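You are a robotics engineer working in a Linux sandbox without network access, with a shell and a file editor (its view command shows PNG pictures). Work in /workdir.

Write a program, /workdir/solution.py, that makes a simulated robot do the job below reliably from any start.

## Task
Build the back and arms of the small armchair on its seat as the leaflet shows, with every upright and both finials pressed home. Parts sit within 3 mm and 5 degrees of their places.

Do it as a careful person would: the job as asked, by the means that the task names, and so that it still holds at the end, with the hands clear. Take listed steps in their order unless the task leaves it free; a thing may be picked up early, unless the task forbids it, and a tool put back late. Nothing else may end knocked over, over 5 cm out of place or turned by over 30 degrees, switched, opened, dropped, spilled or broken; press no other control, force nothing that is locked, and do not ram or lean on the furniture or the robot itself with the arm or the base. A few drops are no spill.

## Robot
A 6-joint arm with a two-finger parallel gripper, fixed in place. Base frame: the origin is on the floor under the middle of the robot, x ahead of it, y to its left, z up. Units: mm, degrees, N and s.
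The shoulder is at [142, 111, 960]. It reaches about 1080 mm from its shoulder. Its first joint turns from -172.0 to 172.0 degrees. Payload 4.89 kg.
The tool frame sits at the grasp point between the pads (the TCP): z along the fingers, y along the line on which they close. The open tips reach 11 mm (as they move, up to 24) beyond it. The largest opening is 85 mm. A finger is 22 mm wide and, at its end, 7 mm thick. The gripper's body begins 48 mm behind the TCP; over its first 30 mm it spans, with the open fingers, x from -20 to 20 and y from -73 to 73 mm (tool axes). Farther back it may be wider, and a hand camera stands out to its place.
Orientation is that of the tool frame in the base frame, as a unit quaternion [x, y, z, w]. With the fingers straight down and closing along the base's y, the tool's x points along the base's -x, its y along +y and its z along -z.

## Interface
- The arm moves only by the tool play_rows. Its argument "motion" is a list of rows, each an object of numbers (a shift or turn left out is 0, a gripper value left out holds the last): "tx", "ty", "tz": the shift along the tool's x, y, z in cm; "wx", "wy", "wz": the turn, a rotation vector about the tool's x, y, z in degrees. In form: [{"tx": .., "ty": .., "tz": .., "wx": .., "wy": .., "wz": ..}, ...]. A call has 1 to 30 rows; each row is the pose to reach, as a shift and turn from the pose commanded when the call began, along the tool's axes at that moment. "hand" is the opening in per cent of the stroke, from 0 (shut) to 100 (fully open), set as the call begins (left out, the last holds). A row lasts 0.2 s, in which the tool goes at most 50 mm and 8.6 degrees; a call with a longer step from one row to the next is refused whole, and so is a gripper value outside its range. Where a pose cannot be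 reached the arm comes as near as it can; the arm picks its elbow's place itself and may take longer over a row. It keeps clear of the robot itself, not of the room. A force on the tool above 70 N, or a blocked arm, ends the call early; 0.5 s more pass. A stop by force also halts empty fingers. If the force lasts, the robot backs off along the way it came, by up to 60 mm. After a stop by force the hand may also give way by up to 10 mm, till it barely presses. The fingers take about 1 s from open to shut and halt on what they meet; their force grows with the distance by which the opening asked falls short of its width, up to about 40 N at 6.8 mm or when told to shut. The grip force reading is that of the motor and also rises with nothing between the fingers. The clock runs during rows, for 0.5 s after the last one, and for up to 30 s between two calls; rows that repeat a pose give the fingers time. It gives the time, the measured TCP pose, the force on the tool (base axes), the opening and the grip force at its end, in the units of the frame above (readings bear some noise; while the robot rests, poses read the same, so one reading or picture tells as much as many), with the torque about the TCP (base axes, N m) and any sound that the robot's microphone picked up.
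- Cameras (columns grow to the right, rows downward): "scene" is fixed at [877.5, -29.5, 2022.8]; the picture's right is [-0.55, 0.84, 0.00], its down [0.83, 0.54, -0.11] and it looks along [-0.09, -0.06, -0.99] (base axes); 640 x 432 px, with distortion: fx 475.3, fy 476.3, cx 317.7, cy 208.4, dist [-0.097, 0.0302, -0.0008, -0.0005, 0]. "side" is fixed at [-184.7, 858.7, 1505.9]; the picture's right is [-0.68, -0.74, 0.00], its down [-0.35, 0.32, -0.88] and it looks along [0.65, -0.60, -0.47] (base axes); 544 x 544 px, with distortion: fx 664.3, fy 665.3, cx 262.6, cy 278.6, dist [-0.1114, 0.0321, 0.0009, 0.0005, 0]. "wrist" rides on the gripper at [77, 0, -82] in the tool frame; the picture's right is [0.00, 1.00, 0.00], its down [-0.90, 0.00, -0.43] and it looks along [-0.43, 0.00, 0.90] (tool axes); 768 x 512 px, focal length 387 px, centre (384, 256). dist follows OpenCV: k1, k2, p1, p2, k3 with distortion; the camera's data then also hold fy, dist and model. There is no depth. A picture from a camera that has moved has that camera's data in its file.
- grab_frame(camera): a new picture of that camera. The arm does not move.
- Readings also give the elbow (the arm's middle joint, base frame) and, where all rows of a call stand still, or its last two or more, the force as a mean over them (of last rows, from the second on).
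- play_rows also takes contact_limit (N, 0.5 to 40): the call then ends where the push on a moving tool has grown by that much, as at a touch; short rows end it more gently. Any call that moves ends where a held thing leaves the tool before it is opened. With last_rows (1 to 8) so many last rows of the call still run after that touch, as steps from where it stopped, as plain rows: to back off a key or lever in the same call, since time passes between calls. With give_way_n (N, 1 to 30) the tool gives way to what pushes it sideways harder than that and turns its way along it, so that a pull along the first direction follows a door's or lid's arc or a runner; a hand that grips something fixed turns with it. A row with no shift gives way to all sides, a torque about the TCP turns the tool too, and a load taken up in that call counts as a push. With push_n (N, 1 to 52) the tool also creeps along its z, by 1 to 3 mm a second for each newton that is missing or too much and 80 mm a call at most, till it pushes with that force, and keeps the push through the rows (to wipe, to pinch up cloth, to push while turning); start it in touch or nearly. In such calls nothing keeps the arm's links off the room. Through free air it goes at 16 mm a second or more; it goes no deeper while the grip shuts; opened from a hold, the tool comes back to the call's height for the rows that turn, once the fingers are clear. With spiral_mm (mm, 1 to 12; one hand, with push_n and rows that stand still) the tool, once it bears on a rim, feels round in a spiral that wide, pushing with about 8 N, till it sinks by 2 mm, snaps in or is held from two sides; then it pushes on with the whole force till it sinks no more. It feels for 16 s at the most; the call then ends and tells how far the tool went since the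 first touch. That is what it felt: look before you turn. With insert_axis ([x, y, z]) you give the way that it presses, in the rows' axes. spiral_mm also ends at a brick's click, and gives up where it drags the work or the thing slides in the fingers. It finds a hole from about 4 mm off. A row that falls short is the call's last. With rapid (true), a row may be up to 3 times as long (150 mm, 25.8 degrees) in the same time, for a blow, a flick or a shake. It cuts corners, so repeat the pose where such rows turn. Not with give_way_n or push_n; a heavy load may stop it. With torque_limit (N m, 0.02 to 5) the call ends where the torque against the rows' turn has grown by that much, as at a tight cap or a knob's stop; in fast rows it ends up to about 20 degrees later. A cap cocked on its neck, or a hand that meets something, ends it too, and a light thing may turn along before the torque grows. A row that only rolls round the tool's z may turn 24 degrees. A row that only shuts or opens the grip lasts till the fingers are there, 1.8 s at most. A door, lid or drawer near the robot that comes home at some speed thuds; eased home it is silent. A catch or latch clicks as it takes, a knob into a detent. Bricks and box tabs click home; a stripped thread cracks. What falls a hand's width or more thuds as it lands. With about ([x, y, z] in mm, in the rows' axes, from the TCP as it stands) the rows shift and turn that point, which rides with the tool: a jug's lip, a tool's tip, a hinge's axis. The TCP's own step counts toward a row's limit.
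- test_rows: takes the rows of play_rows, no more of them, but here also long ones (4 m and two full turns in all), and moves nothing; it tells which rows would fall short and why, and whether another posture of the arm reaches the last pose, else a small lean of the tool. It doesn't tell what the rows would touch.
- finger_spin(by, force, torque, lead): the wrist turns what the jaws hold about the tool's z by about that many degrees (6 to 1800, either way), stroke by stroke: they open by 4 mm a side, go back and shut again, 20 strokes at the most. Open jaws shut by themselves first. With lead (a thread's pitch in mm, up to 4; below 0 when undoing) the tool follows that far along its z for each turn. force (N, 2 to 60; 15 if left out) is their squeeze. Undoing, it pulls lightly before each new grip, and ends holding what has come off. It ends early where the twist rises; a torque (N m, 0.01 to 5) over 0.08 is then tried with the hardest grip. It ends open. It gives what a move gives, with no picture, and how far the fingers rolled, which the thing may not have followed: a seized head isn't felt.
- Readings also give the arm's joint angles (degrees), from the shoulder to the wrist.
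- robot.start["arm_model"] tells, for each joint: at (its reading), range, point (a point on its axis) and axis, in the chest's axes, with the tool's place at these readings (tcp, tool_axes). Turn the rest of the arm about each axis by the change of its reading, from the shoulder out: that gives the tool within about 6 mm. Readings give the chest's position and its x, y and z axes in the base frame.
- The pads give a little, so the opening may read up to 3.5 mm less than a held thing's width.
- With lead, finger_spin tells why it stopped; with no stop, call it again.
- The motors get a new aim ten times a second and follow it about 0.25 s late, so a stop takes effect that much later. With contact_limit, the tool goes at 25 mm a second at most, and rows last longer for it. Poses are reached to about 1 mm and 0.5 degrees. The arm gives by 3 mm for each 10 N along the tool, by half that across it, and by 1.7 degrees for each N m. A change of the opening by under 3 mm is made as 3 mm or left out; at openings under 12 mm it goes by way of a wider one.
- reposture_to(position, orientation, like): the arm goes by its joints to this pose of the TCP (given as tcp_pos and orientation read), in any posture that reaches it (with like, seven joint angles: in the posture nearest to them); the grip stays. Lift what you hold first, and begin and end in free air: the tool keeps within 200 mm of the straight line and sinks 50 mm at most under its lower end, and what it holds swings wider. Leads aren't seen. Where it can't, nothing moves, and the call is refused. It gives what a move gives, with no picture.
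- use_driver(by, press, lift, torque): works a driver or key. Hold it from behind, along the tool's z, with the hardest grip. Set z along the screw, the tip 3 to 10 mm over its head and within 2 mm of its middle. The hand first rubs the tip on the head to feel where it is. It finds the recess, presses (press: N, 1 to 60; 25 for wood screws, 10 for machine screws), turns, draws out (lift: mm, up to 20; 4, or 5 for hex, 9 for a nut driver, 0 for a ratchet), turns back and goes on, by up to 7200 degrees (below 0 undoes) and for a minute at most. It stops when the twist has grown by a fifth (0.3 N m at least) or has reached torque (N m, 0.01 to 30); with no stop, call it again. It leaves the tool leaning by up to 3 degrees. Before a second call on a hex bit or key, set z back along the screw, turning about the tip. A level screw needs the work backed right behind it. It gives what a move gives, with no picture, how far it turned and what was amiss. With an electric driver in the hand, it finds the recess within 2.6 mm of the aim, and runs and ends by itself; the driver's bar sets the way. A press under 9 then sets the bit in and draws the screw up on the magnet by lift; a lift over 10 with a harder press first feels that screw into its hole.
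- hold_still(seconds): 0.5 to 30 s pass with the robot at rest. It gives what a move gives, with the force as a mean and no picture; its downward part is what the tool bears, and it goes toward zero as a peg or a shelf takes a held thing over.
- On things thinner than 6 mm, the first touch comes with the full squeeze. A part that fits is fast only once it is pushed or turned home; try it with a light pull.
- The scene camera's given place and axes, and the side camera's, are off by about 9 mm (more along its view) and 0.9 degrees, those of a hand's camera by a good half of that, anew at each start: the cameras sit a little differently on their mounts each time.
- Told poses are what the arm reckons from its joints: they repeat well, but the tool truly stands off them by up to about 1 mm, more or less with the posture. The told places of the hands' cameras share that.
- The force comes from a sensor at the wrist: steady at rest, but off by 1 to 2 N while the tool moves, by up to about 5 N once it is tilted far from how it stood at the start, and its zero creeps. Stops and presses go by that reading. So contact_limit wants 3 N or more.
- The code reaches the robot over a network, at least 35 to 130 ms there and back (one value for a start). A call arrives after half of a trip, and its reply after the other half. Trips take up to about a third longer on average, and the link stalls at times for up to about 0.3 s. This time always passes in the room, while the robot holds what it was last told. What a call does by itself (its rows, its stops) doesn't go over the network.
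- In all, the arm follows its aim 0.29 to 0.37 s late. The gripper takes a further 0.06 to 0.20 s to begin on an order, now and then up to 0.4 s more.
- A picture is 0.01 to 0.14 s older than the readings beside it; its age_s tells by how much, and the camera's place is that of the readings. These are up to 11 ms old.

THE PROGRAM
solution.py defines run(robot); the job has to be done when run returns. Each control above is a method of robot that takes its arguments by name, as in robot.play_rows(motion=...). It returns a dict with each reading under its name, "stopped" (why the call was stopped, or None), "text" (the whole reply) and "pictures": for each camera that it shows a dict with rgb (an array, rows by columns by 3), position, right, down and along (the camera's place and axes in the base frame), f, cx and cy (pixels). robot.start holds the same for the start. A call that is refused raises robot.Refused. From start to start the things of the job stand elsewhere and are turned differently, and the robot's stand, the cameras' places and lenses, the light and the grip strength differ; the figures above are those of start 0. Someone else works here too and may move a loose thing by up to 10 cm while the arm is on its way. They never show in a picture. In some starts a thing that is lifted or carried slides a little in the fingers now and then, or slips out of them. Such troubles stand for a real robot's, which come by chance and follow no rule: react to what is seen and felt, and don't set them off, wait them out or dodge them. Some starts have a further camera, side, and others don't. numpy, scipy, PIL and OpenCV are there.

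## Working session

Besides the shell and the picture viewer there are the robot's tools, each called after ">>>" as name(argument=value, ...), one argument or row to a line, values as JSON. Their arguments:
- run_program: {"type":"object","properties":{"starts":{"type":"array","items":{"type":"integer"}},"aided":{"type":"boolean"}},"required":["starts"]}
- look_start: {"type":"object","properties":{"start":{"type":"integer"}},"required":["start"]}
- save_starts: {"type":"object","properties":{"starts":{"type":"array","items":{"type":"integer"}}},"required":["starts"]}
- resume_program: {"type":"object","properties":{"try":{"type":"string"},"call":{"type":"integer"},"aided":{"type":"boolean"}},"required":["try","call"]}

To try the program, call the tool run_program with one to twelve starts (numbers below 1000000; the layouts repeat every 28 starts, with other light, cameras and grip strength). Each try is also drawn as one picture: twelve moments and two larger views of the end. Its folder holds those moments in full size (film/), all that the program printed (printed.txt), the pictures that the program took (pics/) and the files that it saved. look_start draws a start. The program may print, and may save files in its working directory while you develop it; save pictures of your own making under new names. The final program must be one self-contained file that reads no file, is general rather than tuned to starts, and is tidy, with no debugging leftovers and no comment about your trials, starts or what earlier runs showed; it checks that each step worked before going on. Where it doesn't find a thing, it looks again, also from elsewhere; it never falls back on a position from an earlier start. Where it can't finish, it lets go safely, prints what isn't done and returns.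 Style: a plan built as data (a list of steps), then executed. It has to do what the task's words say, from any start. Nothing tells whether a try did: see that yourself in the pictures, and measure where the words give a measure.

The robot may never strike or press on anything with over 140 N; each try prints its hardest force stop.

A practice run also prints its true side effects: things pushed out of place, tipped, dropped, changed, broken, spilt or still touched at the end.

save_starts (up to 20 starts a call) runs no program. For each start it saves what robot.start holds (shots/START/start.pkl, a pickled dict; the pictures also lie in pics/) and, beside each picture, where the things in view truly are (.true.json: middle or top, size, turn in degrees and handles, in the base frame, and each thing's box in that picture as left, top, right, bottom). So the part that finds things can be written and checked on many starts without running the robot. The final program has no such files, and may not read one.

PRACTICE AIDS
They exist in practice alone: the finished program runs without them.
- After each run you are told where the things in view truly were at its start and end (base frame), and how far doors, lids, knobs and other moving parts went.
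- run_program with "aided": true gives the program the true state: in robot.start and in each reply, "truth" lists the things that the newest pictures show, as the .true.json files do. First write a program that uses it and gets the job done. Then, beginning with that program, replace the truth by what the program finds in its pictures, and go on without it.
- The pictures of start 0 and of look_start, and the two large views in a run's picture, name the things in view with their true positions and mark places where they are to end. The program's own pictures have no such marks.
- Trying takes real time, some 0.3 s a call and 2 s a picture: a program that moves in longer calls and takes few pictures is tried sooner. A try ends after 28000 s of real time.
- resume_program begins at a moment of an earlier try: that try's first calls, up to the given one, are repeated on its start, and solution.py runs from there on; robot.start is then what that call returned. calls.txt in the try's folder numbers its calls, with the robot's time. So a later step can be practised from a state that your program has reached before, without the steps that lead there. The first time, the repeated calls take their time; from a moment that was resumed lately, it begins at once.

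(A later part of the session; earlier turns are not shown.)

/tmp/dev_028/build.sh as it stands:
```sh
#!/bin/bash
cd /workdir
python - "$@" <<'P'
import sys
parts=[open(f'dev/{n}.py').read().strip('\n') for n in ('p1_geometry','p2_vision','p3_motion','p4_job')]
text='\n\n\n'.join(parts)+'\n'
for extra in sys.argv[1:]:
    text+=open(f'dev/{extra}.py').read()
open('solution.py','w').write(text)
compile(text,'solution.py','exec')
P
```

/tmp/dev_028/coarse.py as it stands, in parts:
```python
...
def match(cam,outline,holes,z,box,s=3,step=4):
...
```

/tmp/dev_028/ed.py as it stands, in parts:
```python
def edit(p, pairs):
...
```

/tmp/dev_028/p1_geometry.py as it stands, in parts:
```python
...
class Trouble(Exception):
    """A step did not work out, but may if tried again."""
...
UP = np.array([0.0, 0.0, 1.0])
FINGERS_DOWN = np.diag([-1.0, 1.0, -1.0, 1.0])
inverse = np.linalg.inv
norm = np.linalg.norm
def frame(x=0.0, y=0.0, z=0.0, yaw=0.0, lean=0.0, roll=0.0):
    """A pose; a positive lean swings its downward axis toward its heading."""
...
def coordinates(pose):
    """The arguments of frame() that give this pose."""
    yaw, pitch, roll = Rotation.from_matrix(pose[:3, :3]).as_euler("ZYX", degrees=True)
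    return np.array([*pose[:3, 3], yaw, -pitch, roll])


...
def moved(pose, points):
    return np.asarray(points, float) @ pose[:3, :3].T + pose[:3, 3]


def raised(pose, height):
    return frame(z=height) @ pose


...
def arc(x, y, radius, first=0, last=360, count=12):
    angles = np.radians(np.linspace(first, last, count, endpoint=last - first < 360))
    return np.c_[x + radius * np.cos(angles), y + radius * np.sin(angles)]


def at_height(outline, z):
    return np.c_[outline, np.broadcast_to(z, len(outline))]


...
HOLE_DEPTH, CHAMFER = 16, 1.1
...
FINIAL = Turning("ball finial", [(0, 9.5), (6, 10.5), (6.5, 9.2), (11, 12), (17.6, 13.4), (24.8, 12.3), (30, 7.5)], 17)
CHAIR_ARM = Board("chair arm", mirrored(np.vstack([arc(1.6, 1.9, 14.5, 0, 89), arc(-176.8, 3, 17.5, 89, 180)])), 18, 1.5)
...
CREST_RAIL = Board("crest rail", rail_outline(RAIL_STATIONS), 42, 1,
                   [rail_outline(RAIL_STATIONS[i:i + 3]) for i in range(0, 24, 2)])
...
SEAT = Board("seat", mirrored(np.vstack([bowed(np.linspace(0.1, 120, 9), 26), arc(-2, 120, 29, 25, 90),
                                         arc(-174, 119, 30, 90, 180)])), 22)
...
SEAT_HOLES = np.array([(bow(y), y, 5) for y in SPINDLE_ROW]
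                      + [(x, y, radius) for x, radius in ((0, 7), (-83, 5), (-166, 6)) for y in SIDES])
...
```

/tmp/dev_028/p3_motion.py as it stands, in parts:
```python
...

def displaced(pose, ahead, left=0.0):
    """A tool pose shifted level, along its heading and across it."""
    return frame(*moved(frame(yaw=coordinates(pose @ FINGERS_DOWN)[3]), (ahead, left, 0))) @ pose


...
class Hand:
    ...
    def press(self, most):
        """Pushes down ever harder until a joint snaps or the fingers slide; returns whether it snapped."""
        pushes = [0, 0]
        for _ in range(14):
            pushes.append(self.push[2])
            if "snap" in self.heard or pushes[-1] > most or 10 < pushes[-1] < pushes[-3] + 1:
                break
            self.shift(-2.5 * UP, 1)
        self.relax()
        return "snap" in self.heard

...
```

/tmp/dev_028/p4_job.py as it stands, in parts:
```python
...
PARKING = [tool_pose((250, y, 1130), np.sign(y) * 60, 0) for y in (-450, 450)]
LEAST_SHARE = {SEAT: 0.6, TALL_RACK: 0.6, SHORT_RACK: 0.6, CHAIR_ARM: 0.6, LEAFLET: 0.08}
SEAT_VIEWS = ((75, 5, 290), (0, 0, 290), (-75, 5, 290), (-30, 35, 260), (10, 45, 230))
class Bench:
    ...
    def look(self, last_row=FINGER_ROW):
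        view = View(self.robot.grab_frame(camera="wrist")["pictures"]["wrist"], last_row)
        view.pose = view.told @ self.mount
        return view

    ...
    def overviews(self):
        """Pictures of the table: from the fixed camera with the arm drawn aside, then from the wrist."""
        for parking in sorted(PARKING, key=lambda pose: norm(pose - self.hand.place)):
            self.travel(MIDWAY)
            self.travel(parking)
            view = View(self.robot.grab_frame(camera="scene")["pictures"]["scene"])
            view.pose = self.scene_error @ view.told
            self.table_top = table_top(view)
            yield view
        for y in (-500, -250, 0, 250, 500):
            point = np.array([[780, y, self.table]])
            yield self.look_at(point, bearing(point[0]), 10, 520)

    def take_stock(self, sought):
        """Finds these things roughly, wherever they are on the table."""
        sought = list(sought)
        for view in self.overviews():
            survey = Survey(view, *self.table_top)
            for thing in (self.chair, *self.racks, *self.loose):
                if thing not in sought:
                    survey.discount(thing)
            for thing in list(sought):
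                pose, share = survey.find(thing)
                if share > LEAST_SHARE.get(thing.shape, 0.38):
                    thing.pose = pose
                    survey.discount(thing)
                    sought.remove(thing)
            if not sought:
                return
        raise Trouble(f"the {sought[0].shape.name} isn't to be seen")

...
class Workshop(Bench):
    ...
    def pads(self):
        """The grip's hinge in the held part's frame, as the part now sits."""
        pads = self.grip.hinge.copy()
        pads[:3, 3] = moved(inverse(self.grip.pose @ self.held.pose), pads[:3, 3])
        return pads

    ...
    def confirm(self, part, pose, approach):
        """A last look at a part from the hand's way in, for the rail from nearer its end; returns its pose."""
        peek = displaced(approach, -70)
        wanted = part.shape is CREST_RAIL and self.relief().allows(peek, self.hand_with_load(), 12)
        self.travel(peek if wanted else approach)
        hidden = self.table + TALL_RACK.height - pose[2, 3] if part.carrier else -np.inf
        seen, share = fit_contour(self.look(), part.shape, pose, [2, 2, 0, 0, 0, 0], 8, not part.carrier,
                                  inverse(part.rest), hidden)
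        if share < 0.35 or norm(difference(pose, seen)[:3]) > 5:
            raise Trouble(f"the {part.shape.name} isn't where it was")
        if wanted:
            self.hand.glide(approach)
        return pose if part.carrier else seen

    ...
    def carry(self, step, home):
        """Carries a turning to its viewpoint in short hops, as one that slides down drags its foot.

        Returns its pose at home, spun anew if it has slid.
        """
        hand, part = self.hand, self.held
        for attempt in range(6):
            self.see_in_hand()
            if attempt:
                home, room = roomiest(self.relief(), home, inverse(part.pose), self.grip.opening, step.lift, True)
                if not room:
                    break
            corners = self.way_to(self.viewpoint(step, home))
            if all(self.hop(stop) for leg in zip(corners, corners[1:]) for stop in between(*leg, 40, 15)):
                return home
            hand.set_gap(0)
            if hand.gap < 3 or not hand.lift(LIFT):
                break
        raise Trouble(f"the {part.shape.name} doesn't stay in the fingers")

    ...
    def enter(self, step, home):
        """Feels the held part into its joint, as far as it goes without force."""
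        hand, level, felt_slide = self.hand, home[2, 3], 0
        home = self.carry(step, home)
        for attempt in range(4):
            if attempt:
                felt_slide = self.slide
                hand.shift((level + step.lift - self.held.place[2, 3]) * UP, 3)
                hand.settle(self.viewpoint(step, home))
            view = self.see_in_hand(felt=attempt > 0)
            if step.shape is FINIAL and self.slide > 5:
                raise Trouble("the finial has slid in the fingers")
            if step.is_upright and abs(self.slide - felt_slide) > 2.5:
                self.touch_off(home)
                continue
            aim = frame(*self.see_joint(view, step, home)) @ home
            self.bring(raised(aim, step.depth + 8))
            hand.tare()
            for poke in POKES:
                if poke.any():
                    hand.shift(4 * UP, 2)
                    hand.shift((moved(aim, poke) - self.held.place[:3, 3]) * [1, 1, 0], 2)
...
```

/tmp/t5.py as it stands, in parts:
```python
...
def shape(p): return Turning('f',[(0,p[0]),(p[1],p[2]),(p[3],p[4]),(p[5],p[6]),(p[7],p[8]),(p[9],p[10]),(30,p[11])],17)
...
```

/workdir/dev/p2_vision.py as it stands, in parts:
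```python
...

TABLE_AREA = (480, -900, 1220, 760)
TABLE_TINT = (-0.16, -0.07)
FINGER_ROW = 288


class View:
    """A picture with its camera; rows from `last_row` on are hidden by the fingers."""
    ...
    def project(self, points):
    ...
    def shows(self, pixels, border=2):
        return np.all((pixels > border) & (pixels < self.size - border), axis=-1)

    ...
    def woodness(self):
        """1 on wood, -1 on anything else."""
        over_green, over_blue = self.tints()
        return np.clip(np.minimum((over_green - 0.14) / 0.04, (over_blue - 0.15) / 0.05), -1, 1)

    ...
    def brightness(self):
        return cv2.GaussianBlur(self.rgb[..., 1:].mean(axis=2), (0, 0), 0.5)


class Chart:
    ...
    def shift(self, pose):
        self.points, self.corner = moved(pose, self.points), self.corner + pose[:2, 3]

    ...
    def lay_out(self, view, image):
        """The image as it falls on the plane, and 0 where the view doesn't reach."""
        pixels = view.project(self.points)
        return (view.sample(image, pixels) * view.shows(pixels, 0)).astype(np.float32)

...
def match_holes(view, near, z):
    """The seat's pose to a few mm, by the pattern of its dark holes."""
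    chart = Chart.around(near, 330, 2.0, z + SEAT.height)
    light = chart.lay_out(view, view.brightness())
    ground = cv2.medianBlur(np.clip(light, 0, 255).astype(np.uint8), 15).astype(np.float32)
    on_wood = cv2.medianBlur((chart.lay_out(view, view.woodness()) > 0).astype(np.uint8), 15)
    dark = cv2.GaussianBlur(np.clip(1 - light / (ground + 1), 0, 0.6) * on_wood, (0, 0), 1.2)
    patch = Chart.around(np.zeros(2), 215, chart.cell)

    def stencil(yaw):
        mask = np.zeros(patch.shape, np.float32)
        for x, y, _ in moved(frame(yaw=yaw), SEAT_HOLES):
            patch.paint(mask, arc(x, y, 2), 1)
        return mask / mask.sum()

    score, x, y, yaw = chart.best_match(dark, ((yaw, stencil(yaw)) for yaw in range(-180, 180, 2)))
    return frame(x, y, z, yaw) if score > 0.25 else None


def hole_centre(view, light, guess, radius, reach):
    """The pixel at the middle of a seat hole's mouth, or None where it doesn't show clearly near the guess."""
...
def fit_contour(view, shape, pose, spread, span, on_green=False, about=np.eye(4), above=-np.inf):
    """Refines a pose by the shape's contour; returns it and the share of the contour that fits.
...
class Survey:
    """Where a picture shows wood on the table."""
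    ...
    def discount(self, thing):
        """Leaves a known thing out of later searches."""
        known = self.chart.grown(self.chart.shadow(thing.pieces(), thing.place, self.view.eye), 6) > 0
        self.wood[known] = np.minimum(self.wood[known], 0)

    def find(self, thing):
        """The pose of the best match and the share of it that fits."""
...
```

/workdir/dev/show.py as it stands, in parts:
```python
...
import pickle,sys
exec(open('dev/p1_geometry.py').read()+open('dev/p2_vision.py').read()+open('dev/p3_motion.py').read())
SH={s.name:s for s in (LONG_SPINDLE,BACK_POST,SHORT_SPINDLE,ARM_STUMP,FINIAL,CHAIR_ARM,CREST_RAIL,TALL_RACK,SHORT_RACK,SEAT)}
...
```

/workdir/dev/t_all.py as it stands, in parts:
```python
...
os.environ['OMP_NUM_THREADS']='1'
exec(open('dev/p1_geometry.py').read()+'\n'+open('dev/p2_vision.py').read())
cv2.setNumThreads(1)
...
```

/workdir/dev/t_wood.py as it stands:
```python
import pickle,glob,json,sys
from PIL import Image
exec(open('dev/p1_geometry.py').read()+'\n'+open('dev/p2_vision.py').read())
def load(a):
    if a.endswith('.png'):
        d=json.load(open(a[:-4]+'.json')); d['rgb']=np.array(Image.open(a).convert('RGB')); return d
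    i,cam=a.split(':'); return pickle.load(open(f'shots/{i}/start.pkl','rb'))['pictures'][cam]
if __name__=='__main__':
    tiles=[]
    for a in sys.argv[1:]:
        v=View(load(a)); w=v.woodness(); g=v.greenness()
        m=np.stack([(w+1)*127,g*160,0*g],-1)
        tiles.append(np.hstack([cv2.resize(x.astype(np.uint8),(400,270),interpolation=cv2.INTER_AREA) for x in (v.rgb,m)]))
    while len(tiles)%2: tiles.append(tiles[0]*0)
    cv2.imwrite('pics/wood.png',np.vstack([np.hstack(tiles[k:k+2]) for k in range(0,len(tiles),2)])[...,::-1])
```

```bash
cd /workdir; python - <<'E'
import sys; sys.path.insert(0,'dev')
from ed import edit
edit('dev/p2_vision.py',[
("TABLE_AREA = (480, -900, 1220, 760)","TABLE_AREA = (480, -900, 1300, 760)"),
("""    on_wood = cv2.medianBlur((chart.lay_out(view, view.woodness()) > 0).astype(np.uint8), 15)
""","""    on_wood = cv2.medianBlur(((chart.lay_out(view, view.woodness()) > 0) | (light > GLARE)).astype(np.uint8), 15)
"""),
("FINGER_ROW = 288\n","GLARE = 220\nFINGER_ROW = 288\n"),
])
edit('dev/p3_motion.py',[
("""def displaced(pose, ahead, left=0.0):
    \"\"\"A tool pose shifted level, along its heading and across it.\"\"\"
    return frame(*moved(frame(yaw=coordinates(pose @ FINGERS_DOWN)[3]), (ahead, left, 0))) @ pose
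""","""def advanced(pose, distance):
    \"\"\"A tool pose shifted level along its heading.\"\"\"
    return frame(*moved(frame(yaw=coordinates(pose @ FINGERS_DOWN)[3]), (distance, 0, 0))) @ pose
"""),
("""            if "snap" in self.heard or pushes[-1] > most or 10 < pushes[-1] < pushes[-3] + 1:
""","""            sliding = 10 < pushes[-1] < pushes[-3] + 1 or pushes[-1] < max(pushes) - 12
            if "snap" in self.heard or pushes[-1] > most or sliding:
"""),
])
edit('dev/p4_job.py',[
("displaced(approach, -70)","advanced(approach, -70)"),
("LEAFLET: 0.08}","LEAFLET: 0.05}"),
("""        for y in (-500, -250, 0, 250, 500):
            point = np.array([[780, y, self.table]])
""","""        for x, y in product((700, 880), (-500, -250, 0, 250, 500)):
            point = np.array([[x, y, self.table]])
"""),
(("""        \"\"\"Finds these things roughly, wherever they are on the table.\"\"\"""","""        raise Trouble(f"the {sought[0].shape.name} isn't to be seen")"""),
"""        \"\"\"Finds these things roughly, wherever they are on the table; each is sought among what the others leave.\"\"\"
        sought, surveys = list(sought), []
        for view in self.overviews():
            surveys.append(Survey(view, *self.table_top))
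            for thing in (self.chair, *self.racks, *self.loose):
                if thing not in sought:
                    surveys[-1].discount(thing)
            while sought:
                pose, share = max((survey.find(sought[0]) for survey in surveys), key=lambda match: match[1])
                if share < LEAST_SHARE.get(sought[0].shape, 0.38):
                    break
                thing = sought.pop(0)
                thing.pose = pose
                for survey in surveys:
                    survey.discount(thing)
            else:
                return
"""),
("self.hand.shift(-(height + 8) * UP, 1.5, limit=6)","self.hand.shift(-(height + 20) * UP, 1.5, limit=6)"),
("""POKES = np.vstack([np.zeros(3), at_height(arc(0, 0, 2.4, count=6), 0)])
""","""POKES = np.vstack([np.zeros(3), at_height(arc(0, 0, 2.4, count=6), 0)])

# How far a held part may be off in the fingers, as shifts and turns about the pads: while it sits firmly and after
# a slip; then the pitches that a slip may leave it at.
UPRIGHT_PLAY = ((0.5, 0.5, 0, 0.3, 1.5, 0.3), (8, 0.5, 8, 0.3, 8, 0.3), range(-36, 37, 12))
PLAY = {
    FINIAL: ((0.5, 0.5, 0, 0.3, 0.3, 0.3), (1, 0.5, 2, 0.3, 0.3, 0.3), [0]),
    CHAIR_ARM: ((2, 0.5, 0, 0.3, 1.5, 0.3), (2, 0.5, 2, 0.3, 4, 0.3), range(-36, 37, 6)),
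    CREST_RAIL: ((0.5, 0.5, 0, 0.3, 1.5, 0.7), (0.5, 0.5, 2, 0.3, 4, 0.7), range(-36, 37, 6)),
}
"""),
(("""        along, turn = {CHAIR_ARM""","""        if score > 0.45:"""),
"""        firm, slipped, pitches = PLAY.get(shape, UPRIGHT_PLAY)

        def fit(slide, pitch):
            hinge = raised(pads, slide)
            guess = part.place @ pads @ frame(lean=pitch) @ inverse(hinge)
            pose, share = fit_contour(view, shape, guess, slipped, 10, about=hinge)
            return share - abs(pitch) / 300, pose, hinge

        spread = np.multiply(firm, (6, 1, 1, 1, 2, 1) if felt else 1)
        pose, share = fit_contour(view, shape, part.place, spread, 10, about=pads)
        if share < 0.85:
            slides = np.arange(self.grip.hinge[2, 3], shape.height + 14, 7) - pads[2, 3]
            score, rough, hinge = max((fit(*guess) for guess in product(slides, pitches)), key=lambda fit: fit[0])
            if score > share + 0.1:
                pose, share = fit_contour(view, shape, rough, slipped, 5, about=hinge)
        if share > 0.5:"""),
("""self.look(), part.shape, part.place, [0.5, 0.5, 0, 0.3, 1.5, 0.3], 10, about=self.pads)[1] > 0.6)""",
 """self.look(), part.shape, part.place, UPRIGHT_PLAY[0], 10, about=self.pads)[1] > 0.6)"""),
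])
E
cat dev/ed.py; grep -n "def take_stock" -A24 dev/p4_job.py; grep -n "def see_in_hand" -A30 dev/p4_job.py
```

```text
def edit(p, pairs):
    s=open(p).read()
    for a,b in pairs:
        if isinstance(a,tuple):
            i=s.index(a[0]); j=s.index(a[1],i) if a[1] else len(s); s=s[:i]+b+s[j:]
        else:
            assert s.count(a)==1,(p,a,s.count(a)); s=s.replace(a,b)
    open(p,'w').write(s)
183:    def take_stock(self, sought):
184-        """Finds these things roughly, wherever they are on the table; each is sought among what the others leave."""
185-        sought, surveys = list(sought), []
186-        for view in self.overviews():
187-            surveys.append(Survey(view, *self.table_top))
188-            for thing in (self.chair, *self.racks, *self.loose):
189-                if thing not in sought:
190-                    surveys[-1].discount(thing)
191-            while sought:
192-                pose, share = max((survey.find(sought[0]) for survey in surveys), key=lambda match: match[1])
193-                if share < LEAST_SHARE.get(sought[0].shape, 0.38):
194-                    break
195-                thing = sought.pop(0)
196-                thing.pose = pose
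197-                for survey in surveys:
198-                    survey.discount(thing)
199-            else:
200-                return
201-        raise Trouble(f"the {sought[0].shape.name} isn't to be seen")
202-
203-    def survey(self, _):
204-        """Finds all things, and calibrates the cameras on the seat."""
205-        self.hand.glide(raised(self.hand.place, max(0, MIDWAY[2, 3] - self.hand.place[2, 3])))
206-        things = [self.chair, *self.racks, self.leaflet, *self.loose]
207-        self.take_stock(things)
426:    def see_in_hand(self, felt=False):
427-        """Measures how the part sits in the fingers; returns the picture.
428-
429-        A slide and a shift along the hand's heading look alike, so the shift is left free once the height is felt.
430-        """
431-        part, shape, pads = self.held, self.held.shape, self.pads
432-        view = self.look(None if shape is FINIAL else FINGER_ROW)
433-        firm, slipped, pitches = PLAY.get(shape, UPRIGHT_PLAY)
434-
435-        def fit(slide, pitch):
436-            hinge = raised(pads, slide)
437-            guess = part.place @ pads @ frame(lean=pitch) @ inverse(hinge)
438-            pose, share = fit_contour(view, shape, guess, slipped, 10, about=hinge)
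439-            return share - abs(pitch) / 300, pose, hinge
440-
441-        spread = np.multiply(firm, (6, 1, 1, 1, 2, 1) if felt else 1)
442-        pose, share = fit_contour(view, shape, part.place, spread, 10, about=pads)
443-        if share < 0.85:
444-            slides = np.arange(self.grip.hinge[2, 3], shape.height + 14, 7) - pads[2, 3]
445-            score, rough, hinge = max((fit(*guess) for guess in product(slides, pitches)), key=lambda fit: fit[0])
446-            if score > share + 0.1:
447-                pose, share = fit_contour(view, shape, rough, slipped, 5, about=hinge)
448-        if share > 0.5:        if score > 0.45:
449-            part.pose = inverse(self.hand.place) @ pose
450-            if isinstance(shape, Board) or view.shows(view.project(moved(pose, HOLE_DEPTH * UP))):
451-                return view
452-        raise Trouble(f"the {shape.name} doesn't sit right in the fingers")
453-
454-    def see_joint(self, view, step, home):
455-        """How far the hole or the post that the held part goes on stands from its place."""
456-        if step.is_upright:
```

```bash
cd /workdir; python - <<'E'
import sys; sys.path.insert(0,'dev')
from ed import edit
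edit('dev/p4_job.py',[
("        if share > 0.5:        if score > 0.45:","        if share > 0.45:"),
("if score > share + 0.1:","if score > max(share, 0.45) + 0.1:"),
("""        hand, level, felt_slide = self.hand, home[2, 3], 0
""","""        hand, level = self.hand, home[2, 3]
"""),
("""            if attempt:
                felt_slide = self.slide
                hand.shift""","""            felt_slide = self.slide
            if attempt:
                hand.shift"""),
("""            if step.is_upright and abs(self.slide - felt_slide) > 2.5:
""","""            drift = abs(self.slide - felt_slide) if attempt else norm(self.pads - self.grip.hinge)
            if step.is_upright and drift > 2.5:
"""),
])
E
cat > dev/t_holes.py <<'E'
import os
os.environ['OMP_NUM_THREADS']='1'
exec(open('dev/t_wood.py').read().split("if __name__")[0])
cv2.setNumThreads(1)
from multiprocessing import Pool
def one(i):
    v=View(load(f'{i}:wrist'))
    near=np.array([720,-100,740.])
    seat=match_holes(v,near,740)
    if seat is None: return i,None,0
    light=v.brightness()
    n=sum(hole_centre(v,light,moved(seat,(x,y,SEAT.height-CHAMFER)),r,9) is not None for x,y,r in SEAT_HOLES)
    shown=v.shows(v.project(moved(seat,at_height(SEAT_HOLES[:,:2],22))),6).sum()
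    return i,coordinates(seat)[[0,1,3]].round(),f'{n}/{shown}'
if __name__=='__main__':
    with Pool(2) as p:
        for r in p.imap(one,(5073,5106,5011,5091,5032,5117,5084,5046,5050,5045,5115,5038,5035,1,4,5067)): print(*r)
E
python dev/t_holes.py; dev/build.sh tail; (seq 0 27 | timeout 500 xargs -P2 -n7 python dev/mock.py) 2>&1 | tail -30
```

```text
5073 [790.  44.   0.] 11/11
5106 [ 790. -154.    0.] 10/11
5011 [802.  50.   0.] 11/11
5091 [738. -54.   0.] 0/9
5032 [746.  -2.   0.] 9/9
5117 None 0
5084 [ 900. -150.    0.] 4/11
5046 [800. -90.   0.] 11/11
5050 [ 804. -146.    0.] 7/11
5045 [790.  46.   0.] 6/11
5115 [848.   2.   0.] 11/11
5038 [ 848. -102.    0.] 11/11
5035 [744. -46.   0.] 11/11
1 [794. -50.   0.] 0/11
4 [848. -52.   0.] 11/11
5067 [800.  52.   0.] 11/11
7 [896. -47.] 12/12 12/9 12/6 12/9 12/6 12/9 12/12 12/12 12/12 12/12 12/12 9(-100,0,-0,0)/12 12(-100,0,-0,0)/12 12(-30,-96,-0,8)->[760. 360.] 12(33,96,-30,0)/9 12(30)/12 12(30)/12 t=14/6
8 [ 793. -102.] 12/12 12/6 12/3 12/9 12/6 12/9 12/12 12/12 12/12 9/12 12/12 12(-100,0,-0,0)/12 12(-100,0,-0,0)/12 12(0,-90,-0,0)/9 12(30)/9 12(30)/9 t=9/2
9 [802.   1.] 12/12 12/12 12/6 12/12 12/12 12/12 12/12 12/12 12/12 12/12 12/12 12(-100,0,-0,0)/12 12(-100,0,-0,0)/12 12(0,-90,-0,0)/9 12(30)/12 12(30)/12 t=8/1
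0 [899. -42.] 12/12 12/6 12/6 12/6 12/9 12/9 12/12 12/12 12/12 12/12 12/12 12(-100,0,-0,0)/12 DRAG55 DRAG55 12(-100,0,-0,0)/12 12(0,-90,-0,0)->[760. 440.] 12(43,98,-30,0)/9 12(30)/9 12(30)/9 t=35/26
10 [ 796. -153.] 12/12 12/6 12/9 12/6 12/12 12/9 12/12 12/12 12/12 9/12 12/12 12(-100,0,-0,0)/12 12(-100,0,-0,0)/12 12(0,90,-0,0)/6 6(30)/9 12(30)/12 t=8/1
1 [797. -53.] 12/12 12/12 12/6 12/9 12/6 12/12 12/12 12/12 12/12 12/12 12/12 3(-102,0,10,0)/12 12(-105,0,20,0)/12 12(0,-90,-0,0)/9 12(30)/12 12(30)/12 t=9/1
2 [845.   1.] 12/12 12/6 12/6 12/6 12/6 12/9 12/12 12/12 12/12 12/12 12/12 12(-100,0,-0,0)/12 12(-100,0,-0,0)/12 12(2,-90,15,0)/9 12(30)/12 12(30)/12 t=9/2
11 [ 899. -150.] 12/12 12/9 12/3 12/6 12/6 12/9 12/12 12/12 12/12 12/12 12/12 12(-105,0,20,0)/12 DRAG55 DRAG55 DRAG55 12(-100,0,-0,0)/12 12(0,90,-0,0)->[800. 280.] 12(13,92,-30,0)/12 12(30)/12 12(30)/12 t=20/11
3 hidden
4 [847. -52.] 12(63,-78,30,-16)->[800. 320.] 12/12 12/9 12/6 12/9 12/6 12/12 12/12 12/12 12/12 9/12 12/12 12(-100,0,-0,0)/12 12(-100,0,-0,0)/12 12(0,-90,-0,0)/6 12(30)/12 12(30)/12 t=12/4
12 [ 853. -101.] 12/12 12/6 12/6 12/6 12/9 12/9 12/12 12/12 12/12 12/12 12/12 3(-100,0,-0,0)/12 12(-100,0,-0,0)/12 12(-2,-90,-15,0)/9 12(30)/12 12(30)/12 t=9/1
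5 [801.  51.] 12/12 12/12 12/6 12/12 12/9 12/12 12/12 12/12 12/12 12/12 12/12 12(-100,0,-0,0)/12 12(-100,0,-0,0)/12 12(0,90,-0,0)/9 12(30)/9 12(30)/12 t=10/2
13 [845.  45.] 12/12 12/9 12/9 12/12 12/12 12/12 12/12 12/12 12/12 12/12 12/12 6(-100,0,-0,0)/12 12(-102,0,10,0)/12 12(0,90,-0,0)/9 12(30)/12 12(30)/12 t=9/1
6 [ 800. -103.] 12(-41,180,15,0)->[ 600. -520.] 12/12 12/6 12/9 12/9 12/12 12/9 12/12 12/12 12/12 12/12 12/12 12(-100,0,-0,0)/12 12(-100,0,-0,0)/12 12(0,-90,-0,0)/9 12(30)/12 12(30)/12 t=11/3
14 [ 798. -101.] 12/12 12/6 12/12 12/6 12/12 12/9 12/12 12/12 12/12 12/12 12/12 6(-100,0,-0,0)/12 12(-100,0,-0,0)/12 12(0,-90,-0,0)/9 12(30)/12 12(30)/12 t=9/2
15 [857. -11.] 12/12 12/6 12/9 12/6 12/12 12/9 12/12 12/12 12/12 9/12 12/12 12(-100,0,-0,0)/12 6(-100,0,-0,0)/12 12(0,-90,-0,0)/9 9(30)/12 12(30)/12 t=10/2
16 [ 898. -150.] 12(-3,90,30,0)->[720. 320.] 12/12 12/6 12/6 12/6 12/9 12/9 12/12 12/12 12/12 12/12 12/12 DRAG55 12(-108,0,-15,0)/9 12(-105,0,20,0)/12 12(13,92,-30,0)/12 12(30)/9 12(30)/12 t=13/5
21 [ 896. -100.] 12(-38,0,-30,0)->[680. 240.] 12/12 12/6 12/9 12/6 12/12 12/9 12/12 12/12 12/12 12/12 12/12 12(-100,0,-0,0)/12 3(-130,0,20,0)/12 12(0,-90,-0,0)->[760. 320.] 12(42,98,-15,0)/9 12(30)/12 12(30)/12 t=32/22
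17 [ 850. -100.] 12/12 12/9 12/9 12/9 12/12 12/9 12/12 12/12 12/12 12/12 12/12 9(-102,0,10,0)/12 12(-102,0,10,0)/12 12(0,-90,-0,0)/9 12(30)/12 12(30)/12 t=9/1
18 hidden
19 [845.  -3.] 12/12 12/9 12/6 12/6 12/12 12/9 12/12 12/12 12/12 12/12 12/12 3(-102,0,10,0)/12 12(-105,0,20,0)/12 12(0,90,-0,0)/9 12(30)/12 12(30)/12 t=9/1
20 hidden
22 [ 897. -100.] 12(-89,0,-30,0)->[ 680. -440.] 12/12 12/9 12/6 12/9 12/6 12/9 12/12 12/12 12/12 12/12 12/12 12(-100,0,-0,0)/12 3(-102,0,10,0)/12 12(0,90,-0,0)->[800. 320.] 12(13,92,-30,0)/12 12(30)/9 12(30)/9 t=17/7
23 [745. -50.] 12/12 12/12 12/6 12/12 12/6 12/9 12/12 12/12 12/12 12/12 12/12 12(-100,0,-0,0)/12 12(-100,0,-0,0)/12 12(0,-90,-0,0)/9 12(30)/12 12(30)/12 t=9/2
24 [ 751. -146.] 12/12 12/9 12/6 12/9 12/12 12/9 12/12 12/12 12/12 9/12 12/12 12(-100,0,-0,0)/12 12(-108,0,-15,0)/9 12(0,-90,-0,0)/9 12(30)/12 12(30)/12 t=9/2
25 [804.  43.] 12/12 12/6 12/3 12/6 12/9 12/6 12/12 12/12 12/12 9/12 12/12 12(-100,0,-0,0)/12 12(-100,0,-0,0)/12 12(0,-90,-0,0)/9 12(30)/12 12(30)/12 t=8/1
26 [850. -99.] 12(-91,180,15,0)->[ 640. -600.] 12/12 12/12 12/3 12/12 12/9 12/9 12/12 12/12 12/12 9/12 12/12 12(-100,0,-0,0)/12 12(-105,0,20,0)/12 12(0,-90,-0,0)/9 12(30)/9 12(30)/9 t=8/2
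27 [799.  57.] 12/12 12/12 12/3 12/12 12/6 12/12 12/12 12/12 12/12 12/12 12/12 12(-100,0,-0,0)/12 12(-100,0,-0,0)/12 12(0,-90,-0,0)/9 12(30)/9 12(30)/9 t=8/1
```

```bash
cd /workdir; cat > dev/t_holes2.py <<'E'
exec(open('dev/t_wood.py').read().split("if __name__")[0])
tiles=[]
for i in sys.argv[1:]:
    v=View(load(i if '.' in i else f'{i}:wrist')); seat=match_holes(v,np.array([720,-100,740.]),740)
    img=v.rgb.astype(np.uint8).copy()
    if seat is not None:
        for x,y,r in SEAT_HOLES:
            p=v.project(moved(seat,(x,y,21))); cv2.circle(img,tuple(p.astype(int)),14,(255,0,0),1)
    tiles.append(img)
while len(tiles)%2: tiles.append(tiles[0]*0)
cv2.imwrite('pics/show.png',np.vstack([np.hstack(tiles[k:k+2]) for k in range(0,len(tiles),2)])[...,::-1])
E
python dev/t_holes2.py 5091 1 5117 5084
```

```text
(no output)
```

View /workdir/pics/show.png

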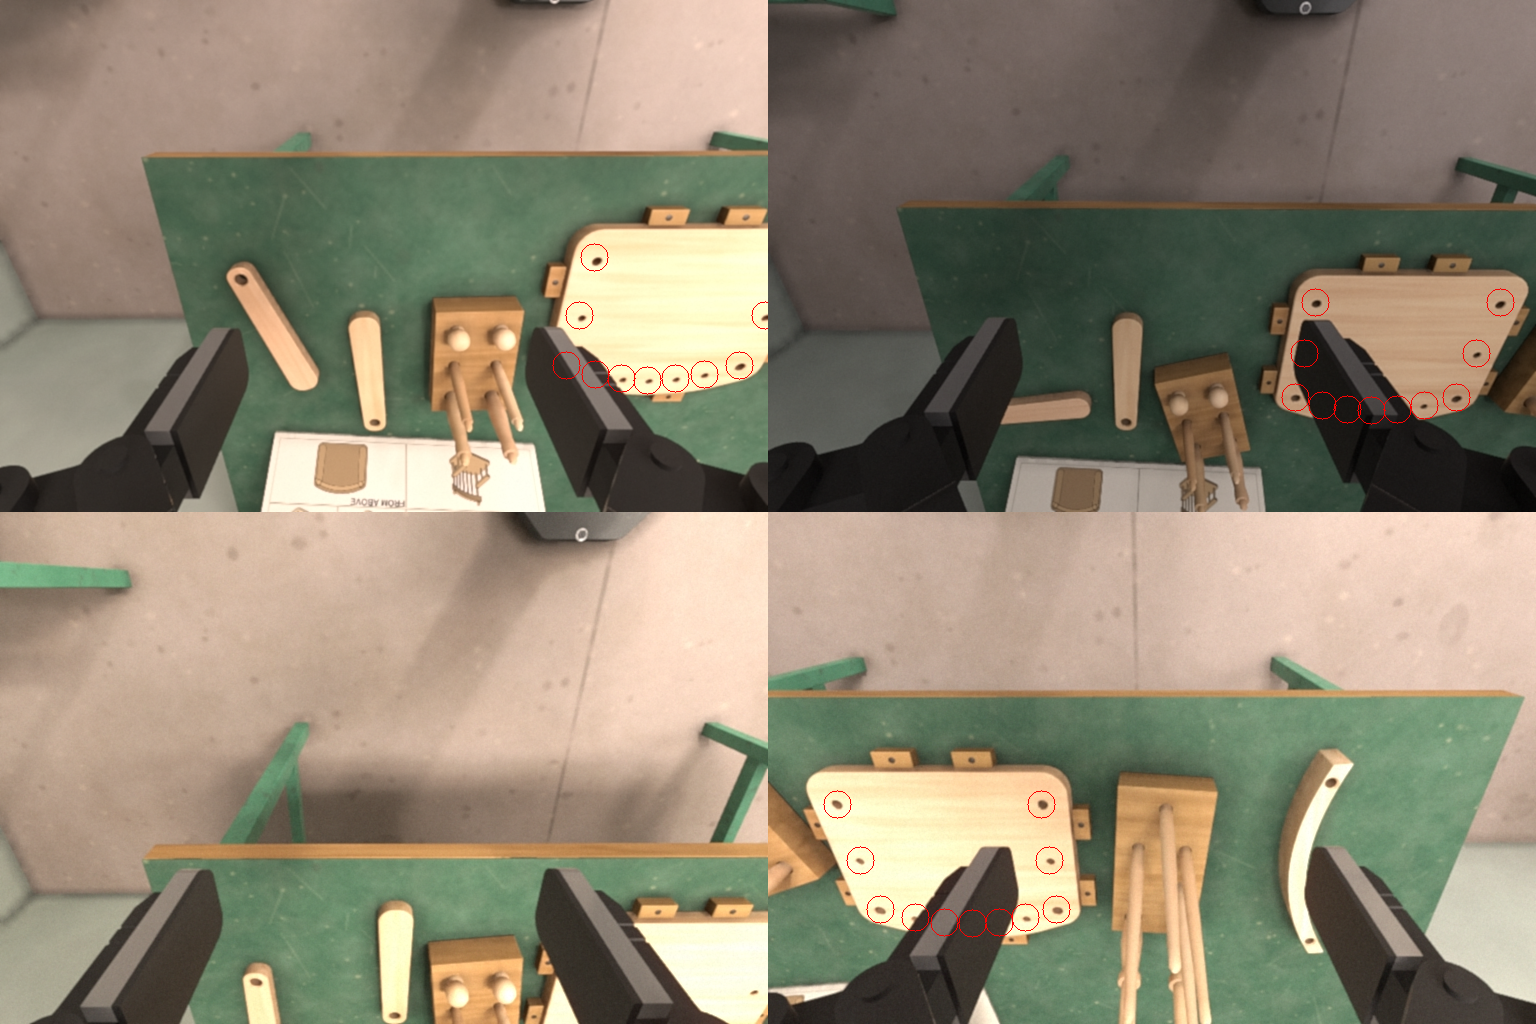

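>>> run_program(
  starts=[61,72,5091,5117,5106,5115,5073,5050,5111,5035,5084,5046],
  aided=true,
)

```text
start 61: the program ran to its end; ended at 1660 s after 937 calls; force stops 0; side effects: none; picture: runs/035_start61/film.png
truly, at the start (base frame, mm): chair arm middle [724.0, -345.0, 749.0], turned -92.0 degrees; chair arm middle [728.0, -467.0, 749.0], turned -95.0 degrees; curved crest rail middle [693.0, 484.0, 761.0], turned -169.0 degrees; back post middle [801.0, 364.0, 883.0], turned -95.0 degrees; back post middle [797.0, 308.0, 883.0], turned -95.0 degrees; long spindle middle [745.0, 368.0, 863.0], turned -95.0 degrees; long spindle middle [741.0, 313.0, 863.0], turned -95.0 degrees; long spindle middle [690.0, 373.0, 863.0], turned -95.0 degrees; long spindle middle [685.0, 317.0, 863.0], turned -95.0 degrees; long spindle middle [632.0, 350.0, 863.0], turned -95.0 degrees; arm stump middle [853.0, -197.0, 814.0], turned -90.0 degrees; arm stump middle [853.0, -253.0, 814.0], turned -90.0 degrees; short spindle middle [797.0, -196.0, 814.0], turned -90.0 degrees; short spindle middle [797.0, -252.0, 814.0], turned -90.0 degrees; ball finial middle [741.0, -196.0, 791.0], turned -90.0 degrees; ball finial middle [741.0, -252.0, 791.0], turned -90.0 degrees
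truly, at the end (base frame, mm): chair arm middle [708.0, -70.0, 876.0], turned -90.0 degrees; chair arm middle [709.0, 170.0, 876.0], turned -90.0 degrees; curved crest rail middle [805.0, 50.0, 983.0], turned -90.0 degrees; back post middle [798.0, 170.0, 882.0], turned -158.0 degrees; back post middle [798.0, -70.0, 882.0], turned -77.0 degrees; long spindle middle [813.0, 126.0, 861.0], turned -169.0 degrees; long spindle middle [813.0, -26.0, 861.0], turned -56.0 degrees; long spindle middle [821.0, 88.0, 861.0], turned -134.0 degrees; long spindle middle [821.0, 12.0, 861.0], turned -51.0 degrees; long spindle middle [824.0, 50.0, 862.0], turned -123.0 degrees; arm stump middle [632.0, -70.0, 812.0], turned -79.0 degrees; arm stump middle [632.0, 170.0, 812.0], turned -91.0 degrees; short spindle middle [715.0, -70.0, 812.0], turned -81.0 degrees; short spindle middle [715.0, 170.0, 812.0], turned -57.0 degrees; ball finial middle [798.0, -70.0, 1020.0], turned -64.0 degrees; ball finial middle [798.0, 170.0, 1020.0], turned -77.0 degrees
                                                                                                                                                                                                                                                                                                                                                                                                                                                                                                                                                                                                                                                                                                                                                                                                                                                                                                                                                                                                          
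.                                                                                                                                                                                                                                                                                                                                                                                                                                                                                                                                                                                                                                                                                                                                                                                                                                                                                                                                                                                                                                                                                                                                                                                                                                                                                                                                                                                                                                                                                                                                                            
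calls 937 real 1347 cpu 65

start 72: the program ran to its end; ended at 1978 s after 1109 calls; force stops 0; side effects: none; picture: runs/035_start72/film.png
truly, at the start (base frame, mm): chair arm middle [866.0, -533.0, 749.0], turned -88.0 degrees; chair arm middle [747.0, -677.0, 749.0], turned -39.0 degrees; curved crest rail middle [814.0, 292.0, 761.0], turned -176.0 degrees; back post middle [899.0, 128.0, 883.0], turned -94.0 degrees; back post middle [895.0, 72.0, 883.0], turned -94.0 degrees; long spindle middle [843.0, 133.0, 863.0], turned -94.0 degrees; long spindle middle [839.0, 77.0, 863.0], turned -94.0 degrees; long spindle middle [787.0, 137.0, 863.0], turned -94.0 degrees; long spindle middle [783.0, 81.0, 863.0], turned -94.0 degrees; long spindle middle [729.0, 113.0, 863.0], turned -94.0 degrees; arm stump middle [813.0, -352.0, 814.0], turned -70.0 degrees; arm stump middle [832.0, -405.0, 814.0], turned -70.0 degrees; short spindle middle [760.0, -372.0, 814.0], turned -70.0 degrees; short spindle middle [780.0, -424.0, 814.0], turned -70.0 degrees; ball finial middle [708.0, -391.0, 791.0], turned -70.0 degrees; ball finial middle [727.0, -444.0, 791.0], turned -70.0 degrees
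truly, at the end (base frame, mm): chair arm middle [808.0, -30.0, 876.0], turned -90.0 degrees; chair arm middle [809.0, -270.0, 876.0], turned -90.0 degrees; curved crest rail middle [905.0, -149.0, 983.0], turned -90.0 degrees; back post middle [897.0, -30.0, 882.0], turned -141.0 degrees; back post middle [898.0, -270.0, 882.0], turned -113.0 degrees; long spindle middle [913.0, -74.0, 861.0], turned -150.0 degrees; long spindle middle [913.0, -226.0, 861.0], turned -110.0 degrees; long spindle middle [921.0, -111.0, 861.0], turned -113.0 degrees; long spindle middle [921.0, -187.0, 861.0], turned -97.0 degrees; long spindle middle [923.0, -149.0, 861.0], turned -114.0 degrees; arm stump middle [732.0, -270.0, 812.0], turned -74.0 degrees; arm stump middle [731.0, -30.0, 812.0], turned -45.0 degrees; short spindle middle [815.0, -270.0, 812.0], turned -62.0 degrees; short spindle middle [814.0, -30.0, 812.0], turned -42.0 degrees; ball finial middle [898.0, -270.0, 1020.0], turned -33.0 degrees; ball finial middle [897.0, -30.0, 1020.0], turned -53.0 degrees
                                                                                                                                                                                                                                                                                                                                                                                                                                                                                                                                                                                                                                                                                                                                                                                                                                                                                                                                                                                                         
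.                                                                                                                                                                                                                                                                                                                                                                                                                                                                                                                                                                                                                                                                                                                                                                                                                                                                                                                                                                                                                                                                                                                                                                                                                                                                                                                                                                                                                                                                                                                                                            
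calls 1109 real 1648 cpu 94

start 5091: the program ran to its end; ended at 1504 s after 864 calls; force stops 0; side effects: none; picture: runs/035_start5091/film.png
truly, at the start (base frame, mm): chair arm middle [771.0, -449.0, 749.0], turned -86.0 degrees; chair arm middle [691.0, -575.0, 749.0], turned 111.0 degrees; curved crest rail middle [809.0, 389.0, 761.0], turned -14.0 degrees; back post middle [728.0, 232.0, 883.0], turned -91.0 degrees; back post middle [727.0, 176.0, 883.0], turned -91.0 degrees; long spindle middle [672.0, 234.0, 863.0], turned -91.0 degrees; long spindle middle [671.0, 178.0, 863.0], turned -91.0 degrees; long spindle middle [616.0, 235.0, 863.0], turned -91.0 degrees; long spindle middle [615.0, 179.0, 863.0], turned -91.0 degrees; long spindle middle [559.0, 208.0, 863.0], turned -91.0 degrees; arm stump middle [785.0, -277.0, 814.0], turned -89.0 degrees; arm stump middle [786.0, -333.0, 814.0], turned -89.0 degrees; short spindle middle [729.0, -278.0, 814.0], turned -89.0 degrees; short spindle middle [730.0, -334.0, 814.0], turned -89.0 degrees; ball finial middle [673.0, -280.0, 791.0], turned -89.0 degrees; ball finial middle [674.0, -335.0, 791.0], turned -89.0 degrees
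truly, at the end (base frame, mm): chair arm middle [658.0, -170.0, 876.0], turned -90.0 degrees; chair arm middle [658.0, 70.0, 876.0], turned -90.0 degrees; curved crest rail middle [755.0, -50.0, 983.0], turned -90.0 degrees; back post middle [747.0, 70.0, 882.0], turned -144.0 degrees; back post middle [748.0, -170.0, 882.0], turned -114.0 degrees; long spindle middle [763.0, 26.0, 861.0], turned -109.0 degrees; long spindle middle [763.0, -126.0, 861.0], turned -53.0 degrees; long spindle middle [771.0, -12.0, 861.0], turned -119.0 degrees; long spindle middle [771.0, -88.0, 861.0], turned -51.0 degrees; long spindle middle [773.0, -50.0, 861.0], turned -104.0 degrees; arm stump middle [582.0, -170.0, 812.0], turned -96.0 degrees; arm stump middle [581.0, 70.0, 812.0], turned -117.0 degrees; short spindle middle [665.0, -170.0, 812.0], turned -82.0 degrees; short spindle middle [664.0, 70.0, 812.0], turned -56.0 degrees; ball finial middle [748.0, -170.0, 1020.0], turned -93.0 degrees; ball finial middle [747.0, 70.0, 1020.0], turned -74.0 degrees
                                                                                                                                                                                                                                                                                                                                                                                                                                                                                                                                                                                                                                                                                                                                                                                                                                                                                                                                                                                                          
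.                                                                                                                                                                                                                                                                                                                                                                                                                                                                                                                                                                                                                                                                                                                                                                                                                                                                                                                                                                                                                                                                                                                                                                                                                                                                                                                                                                                                                                                                                                                                                            
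calls 864 real 1263 cpu 66

start 5117: the program ran to its end; ended at 1957 s after 1041 calls; force stops 0; side effects: none; picture: runs/035_start5117/film.png
truly, at the start (base frame, mm): chair arm middle [777.0, -458.0, 749.0], turned -90.0 degrees; chair arm middle [884.0, -642.0, 749.0], turned 89.0 degrees; curved crest rail middle [888.0, 337.0, 761.0], turned -149.0 degrees; back post middle [951.0, 191.0, 883.0], turned -91.0 degrees; back post middle [950.0, 135.0, 883.0], turned -91.0 degrees; long spindle middle [895.0, 192.0, 863.0], turned -91.0 degrees; long spindle middle [894.0, 136.0, 863.0], turned -91.0 degrees; long spindle middle [839.0, 193.0, 863.0], turned -91.0 degrees; long spindle middle [838.0, 137.0, 863.0], turned -91.0 degrees; long spindle middle [783.0, 166.0, 863.0], turned -91.0 degrees; arm stump middle [873.0, -318.0, 814.0], turned -84.0 degrees; arm stump middle [879.0, -374.0, 814.0], turned -84.0 degrees; short spindle middle [818.0, -324.0, 814.0], turned -84.0 degrees; short spindle middle [823.0, -380.0, 814.0], turned -84.0 degrees; ball finial middle [762.0, -330.0, 791.0], turned -84.0 degrees; ball finial middle [768.0, -386.0, 791.0], turned -84.0 degrees
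truly, at the end (base frame, mm): chair arm middle [808.0, 20.0, 876.0], turned -90.0 degrees; chair arm middle [809.0, -219.0, 876.0], turned -90.0 degrees; curved crest rail middle [905.0, -99.0, 983.0], turned -90.0 degrees; back post middle [897.0, 21.0, 882.0], turned -137.0 degrees; back post middle [898.0, -219.0, 882.0], turned -114.0 degrees; long spindle middle [913.0, -23.0, 861.0], turned -166.0 degrees; long spindle middle [913.0, -175.0, 861.0], turned -103.0 degrees; long spindle middle [920.0, -61.0, 861.0], turned -164.0 degrees; long spindle middle [921.0, -137.0, 861.0], turned -97.0 degrees; long spindle middle [923.0, -99.0, 861.0], turned -111.0 degrees; arm stump middle [732.0, -220.0, 812.0], turned -95.0 degrees; arm stump middle [731.0, 20.0, 812.0], turned -103.0 degrees; short spindle middle [815.0, -220.0, 812.0], turned -77.0 degrees; short spindle middle [814.0, 20.0, 812.0], turned -54.0 degrees; ball finial middle [898.0, -219.0, 1020.0], turned -102.0 degrees; ball finial middle [897.0, 21.0, 1020.0], turned -55.0 degrees
                                                                                                                                                                                                                                                                                                                                                                                                                                                                                                                                                                                                                                                                                                                                                                                                                                                                                                                                                                                                        
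.                                                                                                                                                                                                                                                                                                                                                                                                                                                                                                                                                                                                                                                                                                                                                                                                                                                                                                                                                                                                                                                                                                                                                                                                                                                                                                                                                                                                                                                                                                                                                            
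calls 1041 real 1606 cpu 118

start 5106: the program ran to its end; ended at 1780 s after 973 calls; force stops 0; side effects: none; picture: runs/035_start5106/film.png
truly, at the start (base frame, mm): chair arm middle [743.0, -547.0, 749.0], turned -88.0 degrees; chair arm middle [651.0, -676.0, 749.0], turned -63.0 degrees; curved crest rail middle [800.0, 282.0, 761.0], turned -161.0 degrees; back post middle [842.0, 162.0, 883.0], turned -86.0 degrees; back post middle [846.0, 106.0, 883.0], turned -86.0 degrees; long spindle middle [786.0, 158.0, 863.0], turned -86.0 degrees; long spindle middle [790.0, 102.0, 863.0], turned -86.0 degrees; long spindle middle [730.0, 154.0, 863.0], turned -86.0 degrees; long spindle middle [734.0, 98.0, 863.0], turned -86.0 degrees; long spindle middle [676.0, 122.0, 863.0], turned -86.0 degrees; arm stump middle [758.0, -368.0, 814.0], turned -93.0 degrees; arm stump middle [755.0, -424.0, 814.0], turned -93.0 degrees; short spindle middle [702.0, -366.0, 814.0], turned -93.0 degrees; short spindle middle [699.0, -422.0, 814.0], turned -93.0 degrees; ball finial middle [646.0, -363.0, 791.0], turned -93.0 degrees; ball finial middle [643.0, -419.0, 791.0], turned -93.0 degrees
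truly, at the end (base frame, mm): chair arm middle [709.0, -271.0, 876.0], turned -90.0 degrees; chair arm middle [709.0, -30.0, 876.0], turned -90.0 degrees; curved crest rail middle [796.0, 214.0, 768.0], turned 178.0 degrees; back post middle [797.0, -30.0, 882.0], turned -163.0 degrees; back post middle [798.0, -270.0, 882.0], turned -114.0 degrees; long spindle middle [814.0, -74.0, 861.0], turned -155.0 degrees; long spindle middle [814.0, -226.0, 861.0], turned -96.0 degrees; long spindle middle [822.0, -112.0, 861.0], turned -155.0 degrees; long spindle middle [822.0, -188.0, 861.0], turned -83.0 degrees; long spindle middle [824.0, -150.0, 861.0], turned -108.0 degrees; arm stump middle [632.0, -270.0, 812.0], turned -103.0 degrees; arm stump middle [632.0, -30.0, 812.0], turned -105.0 degrees; short spindle middle [715.0, -270.0, 812.0], turned -85.0 degrees; short spindle middle [715.0, -30.0, 812.0], turned -62.0 degrees; ball finial middle [646.0, -363.0, 791.0], turned -93.0 degrees; ball finial middle [643.0, -419.0, 791.0], turned -93.0 degrees
                                                                                                                                                                                                                                                                                                                                                                                                                                                                                                                                                                                                                                                                                                                                                                                                                                                                                                                                                                                                          
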